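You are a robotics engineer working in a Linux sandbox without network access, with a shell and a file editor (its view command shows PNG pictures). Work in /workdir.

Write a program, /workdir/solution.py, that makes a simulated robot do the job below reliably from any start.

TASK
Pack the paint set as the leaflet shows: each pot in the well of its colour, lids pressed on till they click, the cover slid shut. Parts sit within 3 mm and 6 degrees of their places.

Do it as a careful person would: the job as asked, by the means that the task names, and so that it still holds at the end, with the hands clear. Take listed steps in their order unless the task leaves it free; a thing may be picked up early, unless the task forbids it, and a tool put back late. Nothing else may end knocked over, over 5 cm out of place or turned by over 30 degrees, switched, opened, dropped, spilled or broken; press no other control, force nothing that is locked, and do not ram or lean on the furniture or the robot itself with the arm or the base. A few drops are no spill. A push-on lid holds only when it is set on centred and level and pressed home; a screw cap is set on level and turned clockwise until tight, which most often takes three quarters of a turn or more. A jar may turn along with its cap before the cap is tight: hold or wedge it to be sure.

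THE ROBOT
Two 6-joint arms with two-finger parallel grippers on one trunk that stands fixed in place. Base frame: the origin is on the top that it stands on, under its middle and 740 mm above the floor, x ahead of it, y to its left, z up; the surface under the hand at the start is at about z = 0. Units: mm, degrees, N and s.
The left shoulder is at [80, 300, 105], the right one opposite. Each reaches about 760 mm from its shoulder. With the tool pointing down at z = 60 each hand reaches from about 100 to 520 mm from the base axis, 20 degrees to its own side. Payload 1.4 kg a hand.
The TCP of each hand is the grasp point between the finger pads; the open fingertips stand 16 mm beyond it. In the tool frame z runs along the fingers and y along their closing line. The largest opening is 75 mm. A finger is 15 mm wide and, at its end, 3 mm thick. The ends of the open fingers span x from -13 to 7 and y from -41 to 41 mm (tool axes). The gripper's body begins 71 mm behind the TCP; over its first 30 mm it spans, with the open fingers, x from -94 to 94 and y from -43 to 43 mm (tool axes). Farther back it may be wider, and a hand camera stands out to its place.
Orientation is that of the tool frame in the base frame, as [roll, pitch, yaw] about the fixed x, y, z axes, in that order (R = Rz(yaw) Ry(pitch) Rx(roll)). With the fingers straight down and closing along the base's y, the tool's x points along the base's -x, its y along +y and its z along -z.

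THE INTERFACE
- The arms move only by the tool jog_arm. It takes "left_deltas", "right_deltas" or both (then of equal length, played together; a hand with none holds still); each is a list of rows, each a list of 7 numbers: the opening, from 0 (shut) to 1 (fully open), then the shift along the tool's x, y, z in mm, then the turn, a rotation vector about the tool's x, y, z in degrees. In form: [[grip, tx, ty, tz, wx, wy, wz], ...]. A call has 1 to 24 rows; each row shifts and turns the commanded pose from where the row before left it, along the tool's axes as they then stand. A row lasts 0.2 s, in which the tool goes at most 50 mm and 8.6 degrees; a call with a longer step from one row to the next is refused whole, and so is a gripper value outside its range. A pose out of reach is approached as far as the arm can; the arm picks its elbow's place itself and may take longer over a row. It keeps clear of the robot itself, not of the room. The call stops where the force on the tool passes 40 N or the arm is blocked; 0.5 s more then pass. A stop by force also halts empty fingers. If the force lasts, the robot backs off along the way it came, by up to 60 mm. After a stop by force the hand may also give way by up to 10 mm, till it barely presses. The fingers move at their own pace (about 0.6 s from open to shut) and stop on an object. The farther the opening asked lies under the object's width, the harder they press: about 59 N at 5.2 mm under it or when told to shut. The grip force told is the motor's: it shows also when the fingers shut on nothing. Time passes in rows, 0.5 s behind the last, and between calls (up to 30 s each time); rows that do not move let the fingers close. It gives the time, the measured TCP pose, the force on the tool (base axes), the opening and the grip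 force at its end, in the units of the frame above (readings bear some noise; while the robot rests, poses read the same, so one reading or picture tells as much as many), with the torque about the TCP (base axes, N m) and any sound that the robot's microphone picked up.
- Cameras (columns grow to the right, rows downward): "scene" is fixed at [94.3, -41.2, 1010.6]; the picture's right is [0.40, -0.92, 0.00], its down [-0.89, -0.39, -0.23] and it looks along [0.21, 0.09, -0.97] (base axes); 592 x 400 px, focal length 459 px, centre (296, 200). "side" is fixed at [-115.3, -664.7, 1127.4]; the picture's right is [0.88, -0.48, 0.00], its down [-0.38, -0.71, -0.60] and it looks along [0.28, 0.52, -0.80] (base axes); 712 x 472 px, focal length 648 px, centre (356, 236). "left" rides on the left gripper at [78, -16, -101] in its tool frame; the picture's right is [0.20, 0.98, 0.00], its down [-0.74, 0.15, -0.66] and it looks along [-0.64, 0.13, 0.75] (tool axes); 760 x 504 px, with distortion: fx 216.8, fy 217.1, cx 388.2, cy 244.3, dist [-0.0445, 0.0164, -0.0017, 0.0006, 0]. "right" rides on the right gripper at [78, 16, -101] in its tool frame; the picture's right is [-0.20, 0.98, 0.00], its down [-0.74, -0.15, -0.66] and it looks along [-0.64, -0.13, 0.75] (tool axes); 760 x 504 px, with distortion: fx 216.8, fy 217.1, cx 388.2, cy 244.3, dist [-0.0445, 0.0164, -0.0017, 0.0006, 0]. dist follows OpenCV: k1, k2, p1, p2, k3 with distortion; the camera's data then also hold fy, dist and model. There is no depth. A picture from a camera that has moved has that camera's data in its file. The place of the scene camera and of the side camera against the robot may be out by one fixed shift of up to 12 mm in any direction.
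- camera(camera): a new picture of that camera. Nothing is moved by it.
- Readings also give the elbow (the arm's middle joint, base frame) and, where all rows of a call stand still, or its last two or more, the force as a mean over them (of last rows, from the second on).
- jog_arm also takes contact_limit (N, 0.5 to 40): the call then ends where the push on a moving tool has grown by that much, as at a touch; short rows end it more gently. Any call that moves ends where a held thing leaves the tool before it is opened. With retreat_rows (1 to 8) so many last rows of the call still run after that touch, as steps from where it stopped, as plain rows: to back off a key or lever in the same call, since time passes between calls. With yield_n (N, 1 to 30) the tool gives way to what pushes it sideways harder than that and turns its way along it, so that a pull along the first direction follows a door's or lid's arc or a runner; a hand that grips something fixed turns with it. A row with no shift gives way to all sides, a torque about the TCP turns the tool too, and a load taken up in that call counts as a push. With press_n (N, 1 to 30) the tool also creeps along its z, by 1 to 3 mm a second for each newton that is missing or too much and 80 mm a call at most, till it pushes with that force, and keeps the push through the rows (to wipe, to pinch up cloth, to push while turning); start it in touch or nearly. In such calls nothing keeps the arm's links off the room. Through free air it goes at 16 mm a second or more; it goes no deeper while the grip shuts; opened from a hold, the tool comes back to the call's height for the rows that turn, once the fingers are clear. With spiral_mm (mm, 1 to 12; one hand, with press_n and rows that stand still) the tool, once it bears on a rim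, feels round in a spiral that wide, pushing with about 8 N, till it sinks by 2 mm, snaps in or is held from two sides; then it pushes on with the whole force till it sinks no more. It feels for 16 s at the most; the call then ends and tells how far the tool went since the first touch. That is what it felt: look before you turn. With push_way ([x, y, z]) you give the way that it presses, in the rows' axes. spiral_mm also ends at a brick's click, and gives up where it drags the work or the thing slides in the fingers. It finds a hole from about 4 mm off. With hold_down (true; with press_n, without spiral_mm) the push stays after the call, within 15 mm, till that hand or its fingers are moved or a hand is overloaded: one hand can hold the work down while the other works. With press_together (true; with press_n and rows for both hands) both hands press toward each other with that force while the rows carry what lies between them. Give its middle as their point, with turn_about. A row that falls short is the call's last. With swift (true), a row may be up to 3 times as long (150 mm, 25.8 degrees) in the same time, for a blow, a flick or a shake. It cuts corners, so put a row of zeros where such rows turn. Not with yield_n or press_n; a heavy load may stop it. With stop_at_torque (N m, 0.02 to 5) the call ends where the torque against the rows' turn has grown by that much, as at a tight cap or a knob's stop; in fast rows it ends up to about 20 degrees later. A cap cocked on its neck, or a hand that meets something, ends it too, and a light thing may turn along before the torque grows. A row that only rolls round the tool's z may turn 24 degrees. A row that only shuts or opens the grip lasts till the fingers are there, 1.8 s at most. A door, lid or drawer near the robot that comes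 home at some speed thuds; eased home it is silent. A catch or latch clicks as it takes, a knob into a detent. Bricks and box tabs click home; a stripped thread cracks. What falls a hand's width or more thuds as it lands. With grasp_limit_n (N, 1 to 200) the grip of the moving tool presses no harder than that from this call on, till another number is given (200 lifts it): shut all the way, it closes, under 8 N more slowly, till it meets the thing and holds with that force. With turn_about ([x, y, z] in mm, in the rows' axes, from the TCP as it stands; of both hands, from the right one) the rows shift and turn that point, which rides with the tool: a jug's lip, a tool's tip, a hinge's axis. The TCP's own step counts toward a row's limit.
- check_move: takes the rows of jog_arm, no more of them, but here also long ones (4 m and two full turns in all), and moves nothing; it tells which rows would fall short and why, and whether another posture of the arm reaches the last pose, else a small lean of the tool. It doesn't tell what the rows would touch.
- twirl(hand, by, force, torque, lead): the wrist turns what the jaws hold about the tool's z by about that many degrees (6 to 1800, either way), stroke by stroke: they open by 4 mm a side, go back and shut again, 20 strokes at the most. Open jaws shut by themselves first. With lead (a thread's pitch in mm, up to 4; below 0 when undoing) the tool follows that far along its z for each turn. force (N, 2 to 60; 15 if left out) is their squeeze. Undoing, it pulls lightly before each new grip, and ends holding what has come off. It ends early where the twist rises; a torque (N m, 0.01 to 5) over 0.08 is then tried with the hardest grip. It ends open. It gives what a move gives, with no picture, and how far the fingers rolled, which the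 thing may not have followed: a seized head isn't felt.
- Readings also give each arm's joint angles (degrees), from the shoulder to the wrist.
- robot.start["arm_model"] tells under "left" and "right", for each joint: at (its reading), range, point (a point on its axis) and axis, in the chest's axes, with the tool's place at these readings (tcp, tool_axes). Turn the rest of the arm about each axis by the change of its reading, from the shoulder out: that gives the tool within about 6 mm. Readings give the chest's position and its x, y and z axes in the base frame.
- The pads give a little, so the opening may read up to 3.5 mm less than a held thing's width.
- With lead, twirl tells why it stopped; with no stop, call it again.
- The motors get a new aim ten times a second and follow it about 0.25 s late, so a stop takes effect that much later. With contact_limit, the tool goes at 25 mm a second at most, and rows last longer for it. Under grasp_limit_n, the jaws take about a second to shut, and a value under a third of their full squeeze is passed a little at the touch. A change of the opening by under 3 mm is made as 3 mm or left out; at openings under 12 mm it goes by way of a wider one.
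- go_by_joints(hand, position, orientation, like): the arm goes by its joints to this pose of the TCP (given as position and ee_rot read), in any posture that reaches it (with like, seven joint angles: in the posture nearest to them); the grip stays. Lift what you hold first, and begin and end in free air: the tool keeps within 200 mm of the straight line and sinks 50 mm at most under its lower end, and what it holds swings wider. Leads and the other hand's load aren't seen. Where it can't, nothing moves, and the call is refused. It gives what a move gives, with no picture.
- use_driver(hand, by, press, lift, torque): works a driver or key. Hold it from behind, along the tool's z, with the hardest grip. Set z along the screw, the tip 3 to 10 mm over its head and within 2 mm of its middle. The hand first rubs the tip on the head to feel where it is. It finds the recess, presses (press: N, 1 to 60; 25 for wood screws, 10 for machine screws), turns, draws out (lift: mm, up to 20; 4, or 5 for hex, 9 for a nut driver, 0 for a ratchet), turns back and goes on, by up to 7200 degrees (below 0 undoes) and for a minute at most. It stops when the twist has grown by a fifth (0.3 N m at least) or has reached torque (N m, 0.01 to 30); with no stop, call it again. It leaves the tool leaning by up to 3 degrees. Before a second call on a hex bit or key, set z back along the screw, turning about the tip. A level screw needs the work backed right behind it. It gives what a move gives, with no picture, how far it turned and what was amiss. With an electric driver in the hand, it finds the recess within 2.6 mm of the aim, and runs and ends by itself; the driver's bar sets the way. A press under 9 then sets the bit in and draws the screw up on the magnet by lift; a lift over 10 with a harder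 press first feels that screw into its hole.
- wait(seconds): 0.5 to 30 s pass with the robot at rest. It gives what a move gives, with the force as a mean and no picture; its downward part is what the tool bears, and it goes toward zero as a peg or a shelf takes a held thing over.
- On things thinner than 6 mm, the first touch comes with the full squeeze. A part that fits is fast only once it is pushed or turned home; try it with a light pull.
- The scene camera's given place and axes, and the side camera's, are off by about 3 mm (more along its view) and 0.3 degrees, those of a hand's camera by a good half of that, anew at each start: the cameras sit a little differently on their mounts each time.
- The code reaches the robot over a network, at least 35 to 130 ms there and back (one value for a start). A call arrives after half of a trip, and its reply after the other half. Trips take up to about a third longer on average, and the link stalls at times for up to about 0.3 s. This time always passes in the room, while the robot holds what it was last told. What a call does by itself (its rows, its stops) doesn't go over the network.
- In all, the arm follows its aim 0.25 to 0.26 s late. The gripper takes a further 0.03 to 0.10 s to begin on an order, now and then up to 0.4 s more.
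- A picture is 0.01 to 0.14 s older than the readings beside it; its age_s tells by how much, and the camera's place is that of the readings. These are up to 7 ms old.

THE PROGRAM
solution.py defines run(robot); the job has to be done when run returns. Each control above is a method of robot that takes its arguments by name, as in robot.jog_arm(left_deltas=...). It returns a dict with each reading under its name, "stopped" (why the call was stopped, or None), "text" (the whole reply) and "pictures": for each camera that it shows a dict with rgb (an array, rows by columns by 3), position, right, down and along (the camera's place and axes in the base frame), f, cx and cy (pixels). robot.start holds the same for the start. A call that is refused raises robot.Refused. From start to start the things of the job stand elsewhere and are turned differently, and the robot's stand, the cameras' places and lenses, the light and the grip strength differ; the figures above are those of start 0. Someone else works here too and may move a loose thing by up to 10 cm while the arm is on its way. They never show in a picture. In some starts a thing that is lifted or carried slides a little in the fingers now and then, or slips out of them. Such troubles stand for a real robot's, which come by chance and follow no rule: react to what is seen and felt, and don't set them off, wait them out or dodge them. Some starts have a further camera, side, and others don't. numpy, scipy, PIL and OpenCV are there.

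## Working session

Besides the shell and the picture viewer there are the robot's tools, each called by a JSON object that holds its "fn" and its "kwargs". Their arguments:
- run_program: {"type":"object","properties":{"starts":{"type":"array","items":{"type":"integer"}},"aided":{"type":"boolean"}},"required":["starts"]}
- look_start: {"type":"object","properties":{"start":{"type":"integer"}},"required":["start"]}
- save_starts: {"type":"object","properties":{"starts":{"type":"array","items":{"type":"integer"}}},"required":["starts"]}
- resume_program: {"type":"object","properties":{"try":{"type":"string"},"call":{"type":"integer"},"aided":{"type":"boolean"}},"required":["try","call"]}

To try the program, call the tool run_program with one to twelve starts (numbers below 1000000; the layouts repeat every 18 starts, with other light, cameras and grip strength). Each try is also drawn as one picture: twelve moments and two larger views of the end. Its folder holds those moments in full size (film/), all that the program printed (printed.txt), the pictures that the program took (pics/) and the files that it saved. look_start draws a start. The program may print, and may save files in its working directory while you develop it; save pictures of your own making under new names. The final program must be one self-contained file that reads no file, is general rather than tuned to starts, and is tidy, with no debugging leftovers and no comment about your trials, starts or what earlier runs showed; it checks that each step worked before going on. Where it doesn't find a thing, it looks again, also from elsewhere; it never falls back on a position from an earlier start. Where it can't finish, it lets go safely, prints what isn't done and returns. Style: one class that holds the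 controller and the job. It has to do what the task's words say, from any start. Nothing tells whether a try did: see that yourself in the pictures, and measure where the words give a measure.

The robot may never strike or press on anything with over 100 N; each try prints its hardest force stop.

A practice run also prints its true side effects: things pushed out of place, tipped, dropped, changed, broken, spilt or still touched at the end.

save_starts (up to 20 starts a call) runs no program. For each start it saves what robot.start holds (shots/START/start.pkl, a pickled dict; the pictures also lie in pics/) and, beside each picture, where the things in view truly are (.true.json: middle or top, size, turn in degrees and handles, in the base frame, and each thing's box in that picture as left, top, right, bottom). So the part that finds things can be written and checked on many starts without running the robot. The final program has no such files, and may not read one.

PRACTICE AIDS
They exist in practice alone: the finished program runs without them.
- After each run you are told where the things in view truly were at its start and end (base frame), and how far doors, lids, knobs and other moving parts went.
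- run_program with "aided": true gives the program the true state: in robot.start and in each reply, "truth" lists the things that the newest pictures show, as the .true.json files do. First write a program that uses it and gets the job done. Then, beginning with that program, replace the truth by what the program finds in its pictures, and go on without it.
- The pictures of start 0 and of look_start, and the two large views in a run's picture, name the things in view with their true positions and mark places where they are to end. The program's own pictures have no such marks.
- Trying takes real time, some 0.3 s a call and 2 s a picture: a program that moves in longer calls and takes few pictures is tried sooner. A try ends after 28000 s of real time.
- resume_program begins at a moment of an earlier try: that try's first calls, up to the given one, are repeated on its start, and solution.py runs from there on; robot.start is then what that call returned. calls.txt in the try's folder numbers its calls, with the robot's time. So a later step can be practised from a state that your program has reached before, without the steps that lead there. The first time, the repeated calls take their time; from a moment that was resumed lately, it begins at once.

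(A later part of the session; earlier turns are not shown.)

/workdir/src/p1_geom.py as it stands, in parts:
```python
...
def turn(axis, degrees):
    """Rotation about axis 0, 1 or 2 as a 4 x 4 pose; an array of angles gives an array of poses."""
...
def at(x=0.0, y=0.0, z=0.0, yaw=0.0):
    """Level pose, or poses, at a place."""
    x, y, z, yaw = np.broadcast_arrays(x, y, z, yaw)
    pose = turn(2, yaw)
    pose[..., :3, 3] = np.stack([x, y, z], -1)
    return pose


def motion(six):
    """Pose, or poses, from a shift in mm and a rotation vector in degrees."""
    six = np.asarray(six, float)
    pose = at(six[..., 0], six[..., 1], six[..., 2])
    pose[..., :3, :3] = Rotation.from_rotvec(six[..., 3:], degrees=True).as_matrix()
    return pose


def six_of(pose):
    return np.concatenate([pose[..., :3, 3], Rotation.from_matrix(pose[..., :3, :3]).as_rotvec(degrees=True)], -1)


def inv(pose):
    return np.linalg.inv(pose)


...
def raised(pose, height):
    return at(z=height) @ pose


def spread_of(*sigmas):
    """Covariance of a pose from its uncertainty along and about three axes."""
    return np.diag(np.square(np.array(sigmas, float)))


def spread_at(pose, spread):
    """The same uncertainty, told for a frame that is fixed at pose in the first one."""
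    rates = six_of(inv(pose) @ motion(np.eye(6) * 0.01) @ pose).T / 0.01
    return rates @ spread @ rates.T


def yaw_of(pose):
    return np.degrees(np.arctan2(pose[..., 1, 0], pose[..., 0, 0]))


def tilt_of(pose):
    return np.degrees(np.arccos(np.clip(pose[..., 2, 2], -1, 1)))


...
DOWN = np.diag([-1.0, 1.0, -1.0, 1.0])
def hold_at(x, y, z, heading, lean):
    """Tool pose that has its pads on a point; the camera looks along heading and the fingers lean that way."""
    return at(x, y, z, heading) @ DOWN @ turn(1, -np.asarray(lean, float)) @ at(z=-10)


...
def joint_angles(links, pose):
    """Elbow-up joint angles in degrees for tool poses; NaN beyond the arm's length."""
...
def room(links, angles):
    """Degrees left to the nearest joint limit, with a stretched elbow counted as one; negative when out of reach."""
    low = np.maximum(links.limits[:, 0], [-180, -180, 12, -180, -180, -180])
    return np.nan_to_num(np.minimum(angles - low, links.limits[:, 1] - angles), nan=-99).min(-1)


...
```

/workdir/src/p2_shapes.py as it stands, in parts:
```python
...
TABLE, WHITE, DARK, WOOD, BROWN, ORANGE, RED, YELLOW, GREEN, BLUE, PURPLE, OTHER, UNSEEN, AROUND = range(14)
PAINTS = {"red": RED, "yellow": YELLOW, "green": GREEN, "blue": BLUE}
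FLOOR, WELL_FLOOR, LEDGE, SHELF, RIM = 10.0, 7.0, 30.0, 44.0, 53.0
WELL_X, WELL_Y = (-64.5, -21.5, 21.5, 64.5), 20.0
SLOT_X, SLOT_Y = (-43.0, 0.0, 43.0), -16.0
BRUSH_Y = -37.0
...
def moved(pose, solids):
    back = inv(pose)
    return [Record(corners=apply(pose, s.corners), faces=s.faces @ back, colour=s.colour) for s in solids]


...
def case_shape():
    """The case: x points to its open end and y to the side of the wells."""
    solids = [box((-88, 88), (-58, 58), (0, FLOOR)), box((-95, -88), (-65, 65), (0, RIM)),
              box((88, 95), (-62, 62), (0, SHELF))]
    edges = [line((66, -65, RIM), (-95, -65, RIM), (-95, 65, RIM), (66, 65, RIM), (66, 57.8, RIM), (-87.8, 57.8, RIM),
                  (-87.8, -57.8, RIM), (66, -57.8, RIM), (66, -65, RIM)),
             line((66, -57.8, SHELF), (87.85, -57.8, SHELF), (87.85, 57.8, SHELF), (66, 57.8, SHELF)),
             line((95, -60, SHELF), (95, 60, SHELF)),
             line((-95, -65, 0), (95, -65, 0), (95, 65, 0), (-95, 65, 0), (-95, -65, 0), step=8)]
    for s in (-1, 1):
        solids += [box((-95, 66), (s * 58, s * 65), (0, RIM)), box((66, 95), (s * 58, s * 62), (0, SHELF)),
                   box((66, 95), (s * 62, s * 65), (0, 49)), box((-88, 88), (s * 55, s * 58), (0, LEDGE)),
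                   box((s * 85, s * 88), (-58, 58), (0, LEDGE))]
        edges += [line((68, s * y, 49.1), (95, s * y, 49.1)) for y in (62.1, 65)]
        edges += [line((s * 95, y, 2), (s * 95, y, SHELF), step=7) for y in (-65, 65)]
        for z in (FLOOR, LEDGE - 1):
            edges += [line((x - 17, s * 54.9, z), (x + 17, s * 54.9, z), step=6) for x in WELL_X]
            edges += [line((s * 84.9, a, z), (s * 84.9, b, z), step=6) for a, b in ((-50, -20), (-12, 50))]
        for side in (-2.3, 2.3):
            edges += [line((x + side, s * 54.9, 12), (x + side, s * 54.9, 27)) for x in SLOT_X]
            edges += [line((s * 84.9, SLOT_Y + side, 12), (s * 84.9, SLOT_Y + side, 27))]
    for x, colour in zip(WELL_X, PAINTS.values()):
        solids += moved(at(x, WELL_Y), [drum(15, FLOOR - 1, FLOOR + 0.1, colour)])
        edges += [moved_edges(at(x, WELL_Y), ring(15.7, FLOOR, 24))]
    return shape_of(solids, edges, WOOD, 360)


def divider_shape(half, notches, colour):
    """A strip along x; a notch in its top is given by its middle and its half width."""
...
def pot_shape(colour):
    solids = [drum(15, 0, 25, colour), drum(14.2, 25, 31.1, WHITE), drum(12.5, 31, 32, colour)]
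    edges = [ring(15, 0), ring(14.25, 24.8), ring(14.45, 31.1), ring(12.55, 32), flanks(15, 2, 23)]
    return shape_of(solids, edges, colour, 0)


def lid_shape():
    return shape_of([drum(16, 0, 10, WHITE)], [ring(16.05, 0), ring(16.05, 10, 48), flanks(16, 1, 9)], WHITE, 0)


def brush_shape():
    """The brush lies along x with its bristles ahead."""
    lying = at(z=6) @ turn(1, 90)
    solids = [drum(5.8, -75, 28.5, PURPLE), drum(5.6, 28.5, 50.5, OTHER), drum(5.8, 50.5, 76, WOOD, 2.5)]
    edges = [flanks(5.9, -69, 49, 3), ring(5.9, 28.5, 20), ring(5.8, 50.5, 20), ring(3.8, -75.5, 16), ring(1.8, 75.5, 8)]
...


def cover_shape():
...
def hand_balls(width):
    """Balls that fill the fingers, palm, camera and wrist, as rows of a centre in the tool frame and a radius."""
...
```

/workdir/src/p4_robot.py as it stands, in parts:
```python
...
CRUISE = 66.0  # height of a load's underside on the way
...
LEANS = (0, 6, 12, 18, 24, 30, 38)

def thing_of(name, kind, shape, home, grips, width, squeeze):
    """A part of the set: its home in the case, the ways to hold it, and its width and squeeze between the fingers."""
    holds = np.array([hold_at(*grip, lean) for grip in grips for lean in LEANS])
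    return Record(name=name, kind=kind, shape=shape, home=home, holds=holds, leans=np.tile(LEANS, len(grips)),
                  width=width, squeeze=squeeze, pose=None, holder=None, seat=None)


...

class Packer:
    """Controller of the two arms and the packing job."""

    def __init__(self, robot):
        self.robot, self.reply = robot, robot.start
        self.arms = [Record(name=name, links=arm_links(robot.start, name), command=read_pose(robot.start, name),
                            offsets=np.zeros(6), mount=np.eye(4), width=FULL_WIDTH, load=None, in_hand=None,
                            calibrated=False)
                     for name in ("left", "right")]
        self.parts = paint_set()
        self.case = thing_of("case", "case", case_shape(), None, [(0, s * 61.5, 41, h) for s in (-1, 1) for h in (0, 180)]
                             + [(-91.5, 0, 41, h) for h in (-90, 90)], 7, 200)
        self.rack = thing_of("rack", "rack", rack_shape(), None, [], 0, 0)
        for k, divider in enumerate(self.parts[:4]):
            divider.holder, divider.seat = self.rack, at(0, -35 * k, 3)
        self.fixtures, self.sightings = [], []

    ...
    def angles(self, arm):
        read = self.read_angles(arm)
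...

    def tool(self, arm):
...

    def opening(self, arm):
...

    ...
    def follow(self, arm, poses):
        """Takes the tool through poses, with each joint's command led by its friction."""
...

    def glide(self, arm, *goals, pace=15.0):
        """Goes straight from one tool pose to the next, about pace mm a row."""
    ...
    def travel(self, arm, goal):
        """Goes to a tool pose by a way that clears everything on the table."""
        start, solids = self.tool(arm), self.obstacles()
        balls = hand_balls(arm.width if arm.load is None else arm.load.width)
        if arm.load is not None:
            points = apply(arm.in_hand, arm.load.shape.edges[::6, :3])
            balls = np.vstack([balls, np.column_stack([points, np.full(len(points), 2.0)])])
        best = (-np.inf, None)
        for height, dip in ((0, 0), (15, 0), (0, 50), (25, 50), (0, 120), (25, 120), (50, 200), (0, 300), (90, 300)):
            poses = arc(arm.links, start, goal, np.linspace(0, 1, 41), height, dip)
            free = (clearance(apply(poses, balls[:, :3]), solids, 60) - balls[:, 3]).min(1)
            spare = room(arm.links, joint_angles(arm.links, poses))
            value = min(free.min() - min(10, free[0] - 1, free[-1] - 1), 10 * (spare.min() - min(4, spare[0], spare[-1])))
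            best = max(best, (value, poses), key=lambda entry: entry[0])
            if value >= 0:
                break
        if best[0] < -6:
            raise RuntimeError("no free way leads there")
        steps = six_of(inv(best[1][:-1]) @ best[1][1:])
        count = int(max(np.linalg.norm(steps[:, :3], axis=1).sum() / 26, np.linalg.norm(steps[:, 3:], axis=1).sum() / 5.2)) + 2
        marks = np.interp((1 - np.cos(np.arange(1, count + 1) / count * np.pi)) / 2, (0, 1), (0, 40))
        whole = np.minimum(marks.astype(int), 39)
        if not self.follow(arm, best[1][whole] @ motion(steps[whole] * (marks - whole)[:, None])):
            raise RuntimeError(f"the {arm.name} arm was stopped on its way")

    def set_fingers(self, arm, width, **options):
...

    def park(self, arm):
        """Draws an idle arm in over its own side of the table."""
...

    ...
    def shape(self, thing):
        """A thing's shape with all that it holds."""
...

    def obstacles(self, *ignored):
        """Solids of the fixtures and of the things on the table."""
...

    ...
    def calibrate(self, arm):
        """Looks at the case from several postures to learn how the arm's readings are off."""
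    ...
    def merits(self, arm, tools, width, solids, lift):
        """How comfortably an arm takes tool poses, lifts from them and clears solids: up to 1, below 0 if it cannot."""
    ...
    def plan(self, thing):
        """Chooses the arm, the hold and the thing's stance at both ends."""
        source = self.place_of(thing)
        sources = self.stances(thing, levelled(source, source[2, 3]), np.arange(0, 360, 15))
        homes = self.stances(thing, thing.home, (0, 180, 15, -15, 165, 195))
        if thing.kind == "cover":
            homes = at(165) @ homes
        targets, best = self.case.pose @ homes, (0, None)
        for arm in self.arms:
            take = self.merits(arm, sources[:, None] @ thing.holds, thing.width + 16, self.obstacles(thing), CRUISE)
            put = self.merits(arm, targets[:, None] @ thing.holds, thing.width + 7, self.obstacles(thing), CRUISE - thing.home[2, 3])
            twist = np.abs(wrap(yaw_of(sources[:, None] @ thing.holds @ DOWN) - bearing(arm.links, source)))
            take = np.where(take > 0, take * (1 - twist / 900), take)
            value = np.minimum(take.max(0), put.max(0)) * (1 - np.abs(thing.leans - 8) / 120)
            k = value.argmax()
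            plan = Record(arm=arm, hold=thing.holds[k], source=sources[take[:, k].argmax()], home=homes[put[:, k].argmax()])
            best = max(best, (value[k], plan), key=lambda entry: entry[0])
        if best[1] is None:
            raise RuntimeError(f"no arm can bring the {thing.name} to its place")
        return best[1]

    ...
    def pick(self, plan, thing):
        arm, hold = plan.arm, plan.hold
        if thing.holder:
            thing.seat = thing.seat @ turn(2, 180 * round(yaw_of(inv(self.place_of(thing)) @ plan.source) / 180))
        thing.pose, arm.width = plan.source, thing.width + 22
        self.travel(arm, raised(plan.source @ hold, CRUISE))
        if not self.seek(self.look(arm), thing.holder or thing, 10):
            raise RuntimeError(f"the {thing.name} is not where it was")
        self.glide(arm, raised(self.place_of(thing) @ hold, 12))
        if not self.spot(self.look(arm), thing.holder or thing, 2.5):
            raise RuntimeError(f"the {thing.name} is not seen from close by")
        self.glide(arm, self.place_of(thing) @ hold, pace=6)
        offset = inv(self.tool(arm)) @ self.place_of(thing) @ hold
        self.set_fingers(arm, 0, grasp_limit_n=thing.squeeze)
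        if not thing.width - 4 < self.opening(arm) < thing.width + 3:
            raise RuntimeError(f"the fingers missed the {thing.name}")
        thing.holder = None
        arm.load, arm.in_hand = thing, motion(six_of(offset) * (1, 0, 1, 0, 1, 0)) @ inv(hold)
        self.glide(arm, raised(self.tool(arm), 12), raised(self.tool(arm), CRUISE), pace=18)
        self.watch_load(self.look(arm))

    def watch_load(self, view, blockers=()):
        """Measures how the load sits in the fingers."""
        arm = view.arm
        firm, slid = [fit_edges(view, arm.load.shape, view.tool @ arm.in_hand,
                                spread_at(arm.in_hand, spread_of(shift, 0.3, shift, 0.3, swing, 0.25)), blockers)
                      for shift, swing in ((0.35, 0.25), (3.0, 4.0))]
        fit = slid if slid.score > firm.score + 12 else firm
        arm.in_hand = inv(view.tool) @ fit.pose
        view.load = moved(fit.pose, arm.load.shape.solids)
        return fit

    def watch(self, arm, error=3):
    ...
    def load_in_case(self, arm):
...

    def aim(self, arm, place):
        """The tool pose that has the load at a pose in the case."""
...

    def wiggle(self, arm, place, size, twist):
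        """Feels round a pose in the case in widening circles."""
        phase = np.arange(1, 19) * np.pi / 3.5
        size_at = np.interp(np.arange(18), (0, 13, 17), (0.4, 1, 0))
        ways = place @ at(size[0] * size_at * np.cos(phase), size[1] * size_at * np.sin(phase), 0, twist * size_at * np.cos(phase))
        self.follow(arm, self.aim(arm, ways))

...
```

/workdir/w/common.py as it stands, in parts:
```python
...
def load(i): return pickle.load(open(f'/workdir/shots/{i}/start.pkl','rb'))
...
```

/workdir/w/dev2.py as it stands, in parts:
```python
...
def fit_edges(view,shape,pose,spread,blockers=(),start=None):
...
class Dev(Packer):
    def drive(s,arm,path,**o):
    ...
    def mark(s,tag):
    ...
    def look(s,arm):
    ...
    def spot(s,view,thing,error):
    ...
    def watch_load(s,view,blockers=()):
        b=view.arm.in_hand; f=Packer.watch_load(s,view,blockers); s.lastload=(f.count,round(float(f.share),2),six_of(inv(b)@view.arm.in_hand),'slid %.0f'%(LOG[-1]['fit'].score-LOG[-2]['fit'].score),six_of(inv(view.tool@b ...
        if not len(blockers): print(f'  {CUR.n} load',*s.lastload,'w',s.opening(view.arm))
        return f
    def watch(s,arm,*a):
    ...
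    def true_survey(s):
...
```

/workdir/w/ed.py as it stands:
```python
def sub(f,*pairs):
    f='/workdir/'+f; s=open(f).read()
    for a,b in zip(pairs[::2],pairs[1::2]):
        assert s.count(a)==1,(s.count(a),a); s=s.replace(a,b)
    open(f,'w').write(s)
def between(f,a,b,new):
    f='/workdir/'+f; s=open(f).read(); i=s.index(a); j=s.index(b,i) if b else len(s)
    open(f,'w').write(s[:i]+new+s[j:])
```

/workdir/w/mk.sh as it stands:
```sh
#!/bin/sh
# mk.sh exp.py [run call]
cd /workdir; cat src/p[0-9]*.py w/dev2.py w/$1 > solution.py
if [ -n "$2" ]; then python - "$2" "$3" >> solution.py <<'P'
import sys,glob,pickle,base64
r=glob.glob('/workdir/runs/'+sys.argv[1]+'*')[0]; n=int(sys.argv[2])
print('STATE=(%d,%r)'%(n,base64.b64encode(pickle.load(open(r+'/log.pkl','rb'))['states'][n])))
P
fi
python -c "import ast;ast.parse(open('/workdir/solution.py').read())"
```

```bash
cd /workdir/w; cat > exp9.py <<'E'
def main(s):
        thing=s.parts[1]; arm=s.arms[0]; home=s.home
        z=home[2,3]; up=lambda h,yaw=0: raised(home@turn(2,yaw),h-z)
        F=lambda: (s.reply[arm.name+'_force'],six_of(inv(home)@s.load_in_case(arm)))
        rnd=np.random.default_rng(1); H=arm.in_hand.copy()
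        for k in range(8):
            d=at(0,rnd.uniform(-1,1),0,rnd.uniform(-.5,.5))
            s.glide(arm,s.aim(arm,up(33)@d),s.aim(arm,up(24)@d),pace=4); print(k,'  read',six_of(d)[[1,5]],*F())
            for a in (4,7,10):
                if s.load_in_case(arm)[2,3]<26: break
                ph=np.arange(1,25)*np.pi/3; env=np.interp(np.arange(24),(0,3,20,23),(.5,1,1,0))
                s.follow(arm,s.aim(arm,up(23)@at(0,a*env*np.sin(ph),0,.3*a*env*np.sin(ph*1.25+1)))); print('   wig',a,*F())
            s.glide(arm,s.aim(arm,up(37)),pace=6); arm.in_hand=H; s.watch(arm,6)
        for k in range(4):
            d=at(0,rnd.uniform(-1,1),0,rnd.uniform(-.5,.5))
            s.glide(arm,s.aim(arm,up(33)@d),s.aim(arm,up(24)@d),pace=4); print(k,'  read',six_of(d)[[1,5]],*F())
            s.drive(arm,[s.angles(arm)]); s.set_fingers(arm,12); r=s.robot.camera(camera='left'); print([(t['centre'],t['tilt']) for t in r['truth'] if t['name']=='short divider' and t['centre'][1]<180])
            s.glide(arm,s.aim(arm,up(z)),pace=5); s.set_fingers(arm,0); print(s.opening(arm))
            s.glide(arm,s.aim(arm,up(37)),pace=6); s.watch(arm,6)
E
./mk.sh exp9.py 011 72
```

```text
(no output)
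```

{"fn": "resume_program", "kwargs": {"try": "011_start0", "call": 72, "aided": true}}

```text
start 0: the program ran to its end; ended at 185 s after 59 calls; force stops 0; side effects: paints cross is still touched; picture: runs/012_start0/film.png
truly, at the start (base frame, mm): paint case middle [318.0, 82.0, 26.0], turned -85.0 degrees; long divider middle [300.0, 312.0, 14.0], turned 0.0 degrees; short divider middle [300.0, 277.0, 14.0], turned 0.0 degrees; short divider middle [300.0, 242.0, 14.0], turned 0.0 degrees; short divider middle [300.0, 207.0, 14.0], turned 0.0 degrees; paint pot middle [446.0, -49.0, 16.0], turned 110.0 degrees; paint pot middle [462.0, 154.0, 16.0], turned 57.0 degrees; paint pot middle [353.0, -139.0, 16.0], turned 165.0 degrees; paint pot middle [113.0, 81.0, 16.0], turned 134.0 degrees; chunky brush middle [263.0, -71.0, 6.0], turned 15.0 degrees; sliding cover middle [267.0, -298.0, 10.0], turned -83.0 degrees; pot lid middle [448.0, 254.0, 6.0], turned 48.0 degrees; pot lid middle [59.0, -71.0, 6.0], turned -174.0 degrees; pot lid middle [225.0, -152.0, 6.0], turned 53.0 degrees; pot lid middle [128.0, 14.0, 6.0], turned 124.0 degrees; umbrella piece middle [363.0, -506.0, 141.0], turned -70.0 degrees
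truly, at the end (base frame, mm): paint case middle [318.0, 85.0, 26.0], turned -84.0 degrees; long divider middle [302.0, 84.0, 21.0], turned -84.0 degrees; short divider middle [315.0, 127.0, 67.0], turned 6.0 degrees; short divider middle [300.0, 242.0, 14.0], turned 0.0 degrees; short divider middle [300.0, 207.0, 14.0], turned 0.0 degrees; paint pot middle [446.0, -49.0, 16.0], turned 110.0 degrees; paint pot middle [462.0, 154.0, 16.0], turned 57.0 degrees; paint pot middle [353.0, -139.0, 16.0], turned 165.0 degrees; paint pot middle [113.0, 81.0, 16.0], turned 134.0 degrees; chunky brush middle [263.0, -71.0, 6.0], turned 15.0 degrees; sliding cover middle [267.0, -298.0, 10.0], turned -83.0 degrees; pot lid middle [448.0, 254.0, 6.0], turned 48.0 degrees; pot lid middle [59.0, -71.0, 6.0], turned -174.0 degrees; pot lid middle [225.0, -152.0, 6.0], turned 53.0 degrees; pot lid middle [128.0, 14.0, 6.0], turned 124.0 degrees; large raindrop piece middle [247.0, -505.0, 141.0], turned -105.0 degrees
.1  0.2] | load 40 0.96 [-0.3 -0.2 -0.1 -0.1 -0.2  0. ] slid 2 [ 0.6 -0.2  0.5 -0.  -2.  -0.2]
1   read [-0.7  0.4] [-0.1, 0.2, 2.4] [ 0.1 -0.3 12.2  0.2  0.2  0.4]
  80 watch [ 0.4 -0.3 25.  -0.   0.3 -0.3] | load 39 0.94 [-0.1  0.2  0.1 -0.1 -0.1 -0. ] slid -0 [ 0.9  0.1  0.9 -0.1 -2.  -0.3]
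2   read [-0.4 -0.1] [-0.3, -0.6, 1.3] [-0.6 -0.4 11.4  0.1  0.3 -0. ]
  83 watch [ 0.6 -0.3 24.7  0.1 -0.   0. ] | load 40 0.9 [-0.2  0.1 -0.  -0.1 -0.1 -0. ] slid -1 [ 0.9  0.   0.7 -0.1 -2.2 -0.3]
3   read [ 0.7 -0.1] [0.5, -1.3, 3.1] [ 0.1  0.7 11.3  0.   0.2 -0.3]
  86 watch [ 0.8 -0.6 25.   0.2  0.2  0.3] | load 40 0.96 [-0.4 -0.1 -0.1 -0.1 -0.2 -0. ] slid 2 [ 0.4 -0.1  0.6 -0.  -1.9 -0.3]
4   read [ 0.1 -0.5] [2.7, -0.1, 6.5] [ 0.8 -0.  17.3  0.1  0.  -0.5]
   wig 4 [4.6, -3.0, 0.0] [ 0.4  0.8  9.5 -0.   0.3 -0.1]
  90 watch [ 0.8 -0.  23.1  0.3  0.6  0.2] | load 39 0.94 [-0.1 -0.1  0.1 -0.1 -0.1  0. ] slid 2 [ 1.1 -0.2  1.4 -0.1 -2.5 -0.3]
5   read [0.5 0. ] [-0.2, 0.1, 0.9] [ 0.2  0.5 11.9  0.   0.2 -0. ]
  93 watch [ 0.4 -0.3 24.5  0.2  0.1  0.2] | load 37 0.92 [-0.2 -0.1  0.1 -0.1 -0.1 -0. ] slid 2 [ 1.  -0.2  1.  -0.1 -2.2 -0.3]
6   read [-0.3  0.3] [-0.1, -0.3, 1.8] [ 0.2  0.1 12.3  0.1  0.3  0.3]
  96 watch [ 0.9 -0.2 24.7  0.1 -0.  -0.1] | load 40 0.94 [-0.3 -0.2 -0.  -0.1 -0.2  0. ] slid -1 [ 0.8 -0.3  0.8 -0.1 -2.3 -0.3]
7   read [-0.4 -0. ] [0.0, 0.9, 2.1] [ 0.1  0.1 11.2  0.1  0.2 -0.1]
  99 watch [ 0.7 -0.6 24.7  0.2  0.1 -0.1] | load 39 0.94 [ 0.   0.3  0.2 -0.1 -0.1  0. ] slid 2 [ 1.2  0.2  1.2 -0.1 -2.4 -0.3]
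0   read [-0.7 -0.1] [1.8, -2.4, 7.5] [ 0.5 -0.6 17.7 -0.1  0.2  0.1]
[([312.0, 127.0, 40.0], 0)]
3.1
  107 watch [ 1.  -0.6 24.8  0.2  0.2  0. ] | load 41 0.51 [ 0.3 -0.5 -0.2  0.   0.   0. ] slid 2 [ 0.1 -0.4 -1.   0.   0.8  0.1]
1   read [-0.6 -0.2] [0.9, -1.0, 2.8] [-0.2 -0.7 10.7  0.2  0.  -0.3]
[([312.0, 127.0, 21.0], 0)]
3.2
  115 watch [ 1.1 -0.4 27.2 -0.3  0.   0.2] | load 42 0.89 [ 0.7  0.2  0.5 -0.1  0.   0. ] slid 6 [ 1.2 -0.1  3.1  0.  -1.9 -0.2]
2   read [ 0.5 -0.2] [-0.5, -0.6, 1.4] [-0.1  0.  11.4 -0.   0.4 -0.3]
[([313.0, 128.0, 21.0], 0)]
3.2
  123 watch [ 1.3  0.2 25.2  0.1  0.2 -0.1] | load 40 0.86 [ 0.4  0.4  0.5 -0.   0.1 -0.2] slid 3 [ 0.5  0.   3.2 -0.  -1.5 -0.3]
3   read [-0.   0.5] [0.2, -0.4, 4.6] [-0.2 -0.2 15.3  0.1  0.4  0.5]
[([313.0, 128.0, 40.0], 1)]
3.1
  131 watch [ 1.6 -0.4 24.8  0.1 -0.1  0.6] | load 40 0.43 [ 0.1 -0.6 -0.2 -0.  -0.   0.2] slid 8 [ 3.6 -0.1 -2.6 -0.  -4.  -0.2]
real 121.92298603057861
```

```bash
cd /workdir/w; head -8 ../runs/012_start0/printed.txt; python - <<'E'
from ed import *
sub('src/p2_shapes.py',"FLOOR, WELL_FLOOR, LEDGE, SHELF, RIM = 10.0, 7.0, 30.0, 44.0, 53.0","FLOOR, WELL_FLOOR, LEDGE, SHELF, RIM = 10.0, 7.0, 29.0, 44.0, 53.0","for z in (FLOOR, LEDGE - 1):","for z in (FLOOR, LEDGE):")
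between('src/p4_robot.py',"def thing_of(","class Packer",'''def thing_of(name, kind, shape, home, grips, squeeze):
    """A thing of the job; a grip is a point, a heading and the width between the fingers."""
    holds = np.array([hold_at(*grip[:4], lean) for grip in grips for lean in LEANS])
    return Record(name=name, kind=kind, shape=shape, home=home, holds=holds, leans=np.tile(LEANS, len(grips)),
                  widths=np.repeat([grip[4] for grip in grips], len(LEANS)), squeeze=squeeze,
                  pose=None, holder=None, seat=None)


def paint_set():
    """The parts in the leaflet's order, each with its home in the case."""
    long = divider_shape(87.6, [(x, 3.6) for x in SLOT_X], WOOD)
    short = divider_shape(57.55, [(BRUSH_Y, 7.5)], ORANGE)
    parts = [thing_of("long divider", "divider", long, at(0, SLOT_Y, FLOOR), [(-12, 0, 17, 0, 4), (12, 0, 17, 180, 4)], 200)]
    parts += [thing_of(f"short divider {k + 1}", "divider", short, at(x, 0, FLOOR, 90),
                       [(4, 0, 17, 0, 4), (8, 0, 17, 180, 4)], 200) for k, x in enumerate(SLOT_X)]
    parts += [thing_of(f"{name} pot", "pot", pot_shape(colour), at(x, WELL_Y, WELL_FLOOR), [(0, 0, 23, 0, 30)], 30)
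              for x, (name, colour) in zip(WELL_X, PAINTS.items())]
    parts += [thing_of("brush", "brush", brush_shape(), at(0, BRUSH_Y, 21), [(-20, 0, 8, 0, 12), (-21.5, 0, 8, 180, 12)], 30)]
    parts += [thing_of(f"lid of the {name} pot", "lid", lid_shape(), at(x, WELL_Y, WELL_FLOOR + 25), [(0, 0, 9, 0, 32)], 25)
              for x, name in zip(WELL_X, PAINTS)]
    parts += [thing_of("cover", "cover", cover_shape(), at(2, 0, SHELF), [(0, 0, 13, 180, 40), (0, 0, 13, 90, 12)], 200)]
    return parts


''')
sub('src/p4_robot.py',
'''[(0, s * 61.5, 41, h) for s in (-1, 1) for h in (0, 180)]
                             + [(-91.5, 0, 41, h) for h in (-90, 90)], 7, 200)''','''[(0, s * 61.5, 41, h, 7) for s in (-1, 1) for h in (0, 180)]
                             + [(-91.5, 0, 41, h, 7) for h in (-90, 90)], 200)''',
"None, [], 0, 0)","None, [], 0)",
"hand_balls(arm.width if arm.load is None else arm.load.width)","hand_balls(arm.width if arm.load is None else self.opening(arm))",
'''            take = self.merits(arm, sources[:, None] @ thing.holds, thing.width + 16, self.obstacles(thing), CRUISE)
            put = self.merits(arm, targets[:, None] @ thing.holds, thing.width + 7, self.obstacles(thing), CRUISE - thing.home[2, 3])''',
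'''            take = self.merits(arm, sources[:, None] @ thing.holds, thing.widths.max() + 16, self.obstacles(thing), CRUISE)
            put = self.merits(arm, targets[:, None] @ thing.holds, thing.widths.max() + 7, self.obstacles(thing), CRUISE - thing.home[2, 3])''',
"plan = Record(arm=arm, hold=thing.holds[k], source","plan = Record(arm=arm, hold=thing.holds[k], width=thing.widths[k], source",
"plan.source, thing.width + 22","plan.source, plan.width + 22",
"if not thing.width - 4 < self.opening(arm) < thing.width + 3:","if not plan.width - 4 < self.opening(arm) < plan.width + 3:",
"arm.load, arm.in_hand = thing, motion(six_of(offset) * (1, 0, 1, 0, 1, 0)) @ inv(hold)","arm.load = thing\n        arm.in_hand = arm.taken = motion(six_of(offset) * (1, 0, 1, 0, 1, 0)) @ inv(hold)",
'''view.tool @ arm.in_hand,
                                spread_at(arm.in_hand, spread_of(shift, 0.3, shift, 0.3, swing, 0.25)), blockers)
                      for shift, swing in ((0.35, 0.25), (3.0, 4.0))]''','''view.tool @ arm.taken,
                                spread_at(arm.taken, spread_of(shift, 0.4, shift, 0.3, swing, 0.25)), blockers)
                      for shift, swing in ((0.6, 0.25), (3.0, 4.0))]''',
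'''        arm.in_hand = inv(view.tool) @ fit.pose
''','''        arm.in_hand = inv(view.tool) @ fit.pose
        if fit is slid:
            arm.taken = arm.in_hand
''')
between('src/p4_robot.py',"    def wiggle(",None,'''    def wiggle(self, arm, place, along, across, twist):
        """Feels round a pose in the case; the soft arm turns these sizes into light pushes."""
        phase, size = np.arange(1, 25) * np.pi / 3, np.interp(np.arange(24), (0, 3, 20, 23), (0.5, 1, 1, 0))
        ways = at(along * size * np.cos(phase), across * size * np.sin(phase), 0, twist * size * np.sin(1.25 * phase + 1))
        self.follow(arm, self.aim(arm, place @ ways))

    def relax(self, arm):
        """Takes the push off the arm by commanding it to where it is."""
        self.drive(arm, [self.angles(arm)])

    def release(self, arm, height):
        self.relax(arm)
        self.set_fingers(arm, max(12, self.opening(arm) + 8))
        arm.load = None
        self.glide(arm, raised(self.tool(arm), height))
''')
sub('w/dev2.py',"b=view.arm.in_hand;","b=view.arm.taken;")
E
cat > exp10.py <<'E'
def main(s):
    if not s.resumed:
        s.true_survey()
        for arm in s.arms:
            s.calibrate(arm); print(arm.name,arm.offsets,arm.mount[:3,3]); s.park(arm)
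    else:
        for a,b in zip(s.parts,paint_set()): a.__dict__.update({k:v for k,v in b.__dict__.items() if k not in('pose','holder','seat')})
    for thing in s.parts[:13]:
        if thing.holder is s.case: continue
        s.mark(thing.name)
        try: plan=s.plan(thing)
        except RuntimeError as e: print(e); continue
        arm=plan.arm; home=s.home=plan.home
        print('==',thing.name,arm.name,'lean',tilt_of(plan.hold@DOWN).round(),'home yaw',yaw_of(home).round())
        for o in s.arms:
            if o is not arm: s.park(o)
        s.pick(plan,thing)
        z=home[2,3]; up=lambda h,yaw=0: raised(home@turn(2,yaw),h-z)
        F=lambda: (s.reply[arm.name+'_force'],six_of(inv(home)@s.load_in_case(arm)))
        if thing.kind=='divider':
            tw=14 if thing is s.parts[0] else 20
            tw=max((tw,-tw),key=lambda t:room(arm.links,joint_angles(arm.links,s.aim(arm,up(CRUISE,t)))))
            s.travel(arm,s.aim(arm,up(CRUISE,tw))); s.watch(arm,6)
            s.glide(arm,s.aim(arm,up(57,tw)),s.aim(arm,up(37,tw)),s.aim(arm,up(37)),pace=10); s.watch(arm)
            s.glide(arm,s.aim(arm,up(33)),s.aim(arm,up(23)),pace=4); print('  read',*F())
            for a in (4,6,9):
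                if s.load_in_case(arm)[2,3]<25.5: break
                s.wiggle(arm,up(22),0,a,.3*a); print('   wig',a,*F())
            s.glide(arm,s.aim(arm,up(z-4)),pace=5); print('  home',*F())
            if s.load_in_case(arm)[2,3]>z+1: s.wiggle(arm,up(z-4),3,3,0); print('   wig',*F())
            p=s.watch(arm)
            if p[2,3]>z+3: raise RuntimeError('stuck')
        else:
            touch={'pot':10,'brush':21,'lid':39}[thing.kind]
            s.travel(arm,s.aim(arm,up(CRUISE))); s.watch(arm,6)
            s.glide(arm,s.aim(arm,up(touch+6))); s.watch(arm); s.mark('above')
            s.glide(arm,s.aim(arm,up(z-3)),pace=4); print('  read',*F()); p=s.watch(arm)
            if thing.kind!='brush' and p[2,3]>z+1.5: s.wiggle(arm,up(z-3),4,4,0); p=s.watch(arm)
            if thing.kind=='lid':
                for d in(12,24,36,48):
                    s.glide(arm,s.aim(arm,up(z-d)),pace=20); print('  press',d,*F())
                    if 'click' in s.reply['text']: break
                s.watch(arm)
        s.release(arm,CRUISE-z)
        v=s.look(arm); thing.holder,thing.seat=s.case,home; s.spot(v,s.case,4); thing.holder=None
        f=fit_edges(v,thing.shape,s.case.pose@home,spread_of(2,2,2,2,2,1),moved(s.case.pose,s.shape(s.case).solids)); print('  RESULT',f.count,round(f.share,2),six_of(inv(s.case.pose@home)@f.pose))
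        thing.holder=s.case
    s.mark('end')
E
./mk.sh exp10.py 010 60
```

```text
0   read [0.  0.5] [0.6, -0.7, 6.7] [-0.1  0.3 17.7 -0.  -0.2  0.3]
   wig 4 [2.5, -2.2, 4.5] [ 0.3  0.3 18.  -0.2 -0.4  0.1]
   wig 7 [3.4, -2.4, -1.0] [ 0.4  1.4 10.   0.1  0.  -0.1]
  77 watch [ 0.8 -0.7 24.4 -0.2 -0.1  0.2] | load 40 0.96 [-0.3 -0.2 -0.1 -0.1 -0.2  0. ] slid 2 [ 0.6 -0.2  0.5 -0.  -2.  -0.2]
1   read [-0.7  0.4] [-0.1, 0.2, 2.4] [ 0.1 -0.3 12.2  0.2  0.2  0.4]
  80 watch [ 0.4 -0.3 25.  -0.   0.3 -0.3] | load 39 0.94 [-0.1  0.2  0.1 -0.1 -0.1 -0. ] slid -0 [ 0.9  0.1  0.9 -0.1 -2.  -0.3]
2   read [-0.4 -0.1] [-0.3, -0.6, 1.3] [-0.6 -0.4 11.4  0.1  0.3 -0. ]
  83 watch [ 0.6 -0.3 24.7  0.1 -0.   0. ] | load 40 0.9 [-0.2  0.1 -0.  -0.1 -0.1 -0. ] slid -1 [ 0.9  0.   0.7 -0.1 -2.2 -0.3]
```

{"fn": "resume_program", "kwargs": {"try": "010_start0", "call": 60}}

```text
start 0: the program ran to its end; ended at 355 s after 181 calls; force stops 0; side effects: paints lid is still touched; paints cross is still touched; picture: runs/013_start0/film.png
truly, at the start (base frame, mm): paint case middle [318.0, 82.0, 26.0], turned -85.0 degrees; long divider middle [300.0, 312.0, 14.0], turned 0.0 degrees; short divider middle [300.0, 277.0, 14.0], turned 0.0 degrees; short divider middle [300.0, 242.0, 14.0], turned 0.0 degrees; short divider middle [300.0, 207.0, 14.0], turned 0.0 degrees; paint pot middle [446.0, -49.0, 16.0], turned 110.0 degrees; paint pot middle [462.0, 154.0, 16.0], turned 57.0 degrees; paint pot middle [353.0, -139.0, 16.0], turned 165.0 degrees; paint pot middle [113.0, 81.0, 16.0], turned 134.0 degrees; chunky brush middle [263.0, -71.0, 6.0], turned 15.0 degrees; sliding cover middle [267.0, -298.0, 10.0], turned -83.0 degrees; pot lid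 middle [448.0, 254.0, 6.0], turned 48.0 degrees; pot lid middle [59.0, -71.0, 6.0], turned -174.0 degrees; pot lid middle [225.0, -152.0, 6.0], turned 53.0 degrees; pot lid middle [128.0, 14.0, 6.0], turned 124.0 degrees; umbrella piece middle [363.0, -506.0, 141.0], turned -70.0 degrees
truly, at the end (base frame, mm): paint case middle [323.0, 81.0, 26.0], turned -85.0 degrees; long divider middle [308.0, 79.0, 21.0], turned -85.0 degrees; short divider middle [320.0, 123.0, 21.0], turned 5.0 degrees; short divider middle [324.0, 81.0, 21.0], turned 5.0 degrees; short divider middle [327.0, 38.0, 21.0], turned 5.0 degrees; paint pot middle [338.0, 146.0, 20.0], turned 171.0 degrees; paint pot middle [342.0, 104.0, 20.0], turned -10.0 degrees; paint pot middle [345.0, 60.0, 20.0], turned -130.0 degrees; paint pot middle [349.0, 18.0, 20.0], turned 124.0 degrees; chunky brush middle [287.0, 78.0, 29.0], turned -85.0 degrees; sliding cover middle [267.0, -298.0, 10.0], turned -83.0 degrees; pot lid middle [339.0, 146.0, 34.0], turned -22.0 degrees; pot lid middle [59.0, -71.0, 6.0], turned -174.0 degrees; pot lid middle [225.0, -152.0, 6.0], turned 53.0 degrees; pot lid middle [128.0, 14.0, 6.0], turned 124.0 degrees; large raindrop piece middle [247.0, -505.0, 141.0], turned -105.0 degrees
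-0.1 -0.2  0.4 -0.1  0.  -0. ] slid -1 [-1.5 -0.3  1.4 -0.   0.6 -0. ]
  RESULT 103 0.87 [ 1.7  0.3 -5.5  1.   0.6  0. ]
# mark 204 brush
== brush left lean 6.0 home yaw 0.0
  206 spot brush OK 117 0.9 [-9.7 -1.1  3.3  0.   1.1  0.1] z 3.3
  208 spot brush OK 118 0.88 [-2.1 -1.4 -0.4  0.  -0.1 -0.3] z 2.9
  212 load 52 0.88 [ 0.2 -0.2 -0.6 -0.   0.2 -0.7] slid 3 [ 0.   0.1 -2.1  0.   1.5 -0.5] w 11.0
  214 watch [ 0.5  2.9 44.1 -0.3  0.3  1.3] | load 51 0.86 [1.8 0.7 0.8 0.1 0.  0.5] slid 9 [ 1.7  0.6  1.6  0.1 -0.3  0.4]
  216 watch [-5.2  0.3  3.2 -0.3  0.3 -0.6] | load 53 0.84 [-1.2  0.1 -0.2  0.  -0.  -0.2] slid -2 [-2.7 -0.1  0.6 -0.  -1.2 -0.4]
# mark 216 above
  read [0.4, 1.5, 7.1] [-4.7  0.3  2.5  0.1  0.6  0.1]
  218 watch [-1.9  0.3  2.8  0.3  0.9  0.1] | load 49 0.91 [ 1.7 -0.1  0.3 -0.   0.2 -0.2] slid 9 [-1.9  0.1 -0.5  0.   0.3 -0.1]
  RESULT 86 0.91 [-1.2  0.3  3.1 -0.  -0.1 -0.1]
# mark 222 lid of the red pot
== lid of the red pot left lean 12.0 home yaw 0.0
  224 spot lid of the red pot OK 73 0.87 [-6.5 -2.6 -4.   0.2  0.1  0. ] z -4.0
  226 spot lid of the red pot OK 73 0.96 [-0.  -3.3 -0.2  0.1 -0.1 -0. ] z -4.2
  230 load 41 1.0 [-0.1 -0.1  0.4  0.   0.3  0. ] slid 1 [-0.7 -0.2  0.9  0.   0.9  0. ] w 31.4
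  232 watch [ 0.5  1.5 34.3  0.4 -0.2  0.2] | load 42 0.88 [0.9 0.3 1.1 0.  0.2 0. ] slid 3 [0.3 0.2 1.6 0.  1.  0. ]
  234 watch [ 0.7  0.7 11.2  0.1 -0.3 -0.3] | load 43 0.93 [ 1.1  0.4  1.4  0.3 -0.   0. ] slid 3 [ 1.   0.4  1.5  0.2 -0.   0. ]
# mark 234 above
  read [1.3, -0.3, 7.6] [ 0.1  0.5 -1.1  0.2 -0.   0.1]
  236 watch [ 0.1 -0.  -0.9 -0.2 -0.2  0.1] | load 20 0.95 [ 1.3  0.3  1.4 -0.  -0.1  0. ] slid 4 [ 1.7  0.3  1.   0.  -1.   0. ]
  press 12 [2.1, 0.1, 12.1] [ 0.5  0.2 -1.7 -0.1 -0.2  0.1]
  press 24 [1.1, -0.6, 19.7] [ 0.8  0.7 -3.8  0.3 -0.3  0.2]
  press 36 [-7.6, 2.2, 19.5] [  0.6   1.  -11.6   1.   -0.9   0.2]
  press 48 [-4.0, 0.6, 22.0] [  1.2   0.9 -16.3   1.1  -0.7   0.1]
  241 spot case FAIL 503 0.67 [-0.  -0.2 -4.  -0.2  0.1 -0.2] z -5.5
Traceback (most recent call last):
  File "solution.py", line 991, in run
    try: main(s)
         ~~~~^^^
  File "solution.py", line 1037, in main
    s.watch(arm)
    ~~~~~~~^^^^^
  File "solution.py", line 973, in watch
    p=Packer.watch(s,arm,*a); print(f'  {CUR.n} watch',six_of(inv(s.home)@p),'| load',*s.lastload); return p
  File "solution.py", line 913, in watch
    raise RuntimeError("the case is not seen")
RuntimeError: the case is not seen
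real 411.9385359287262
```

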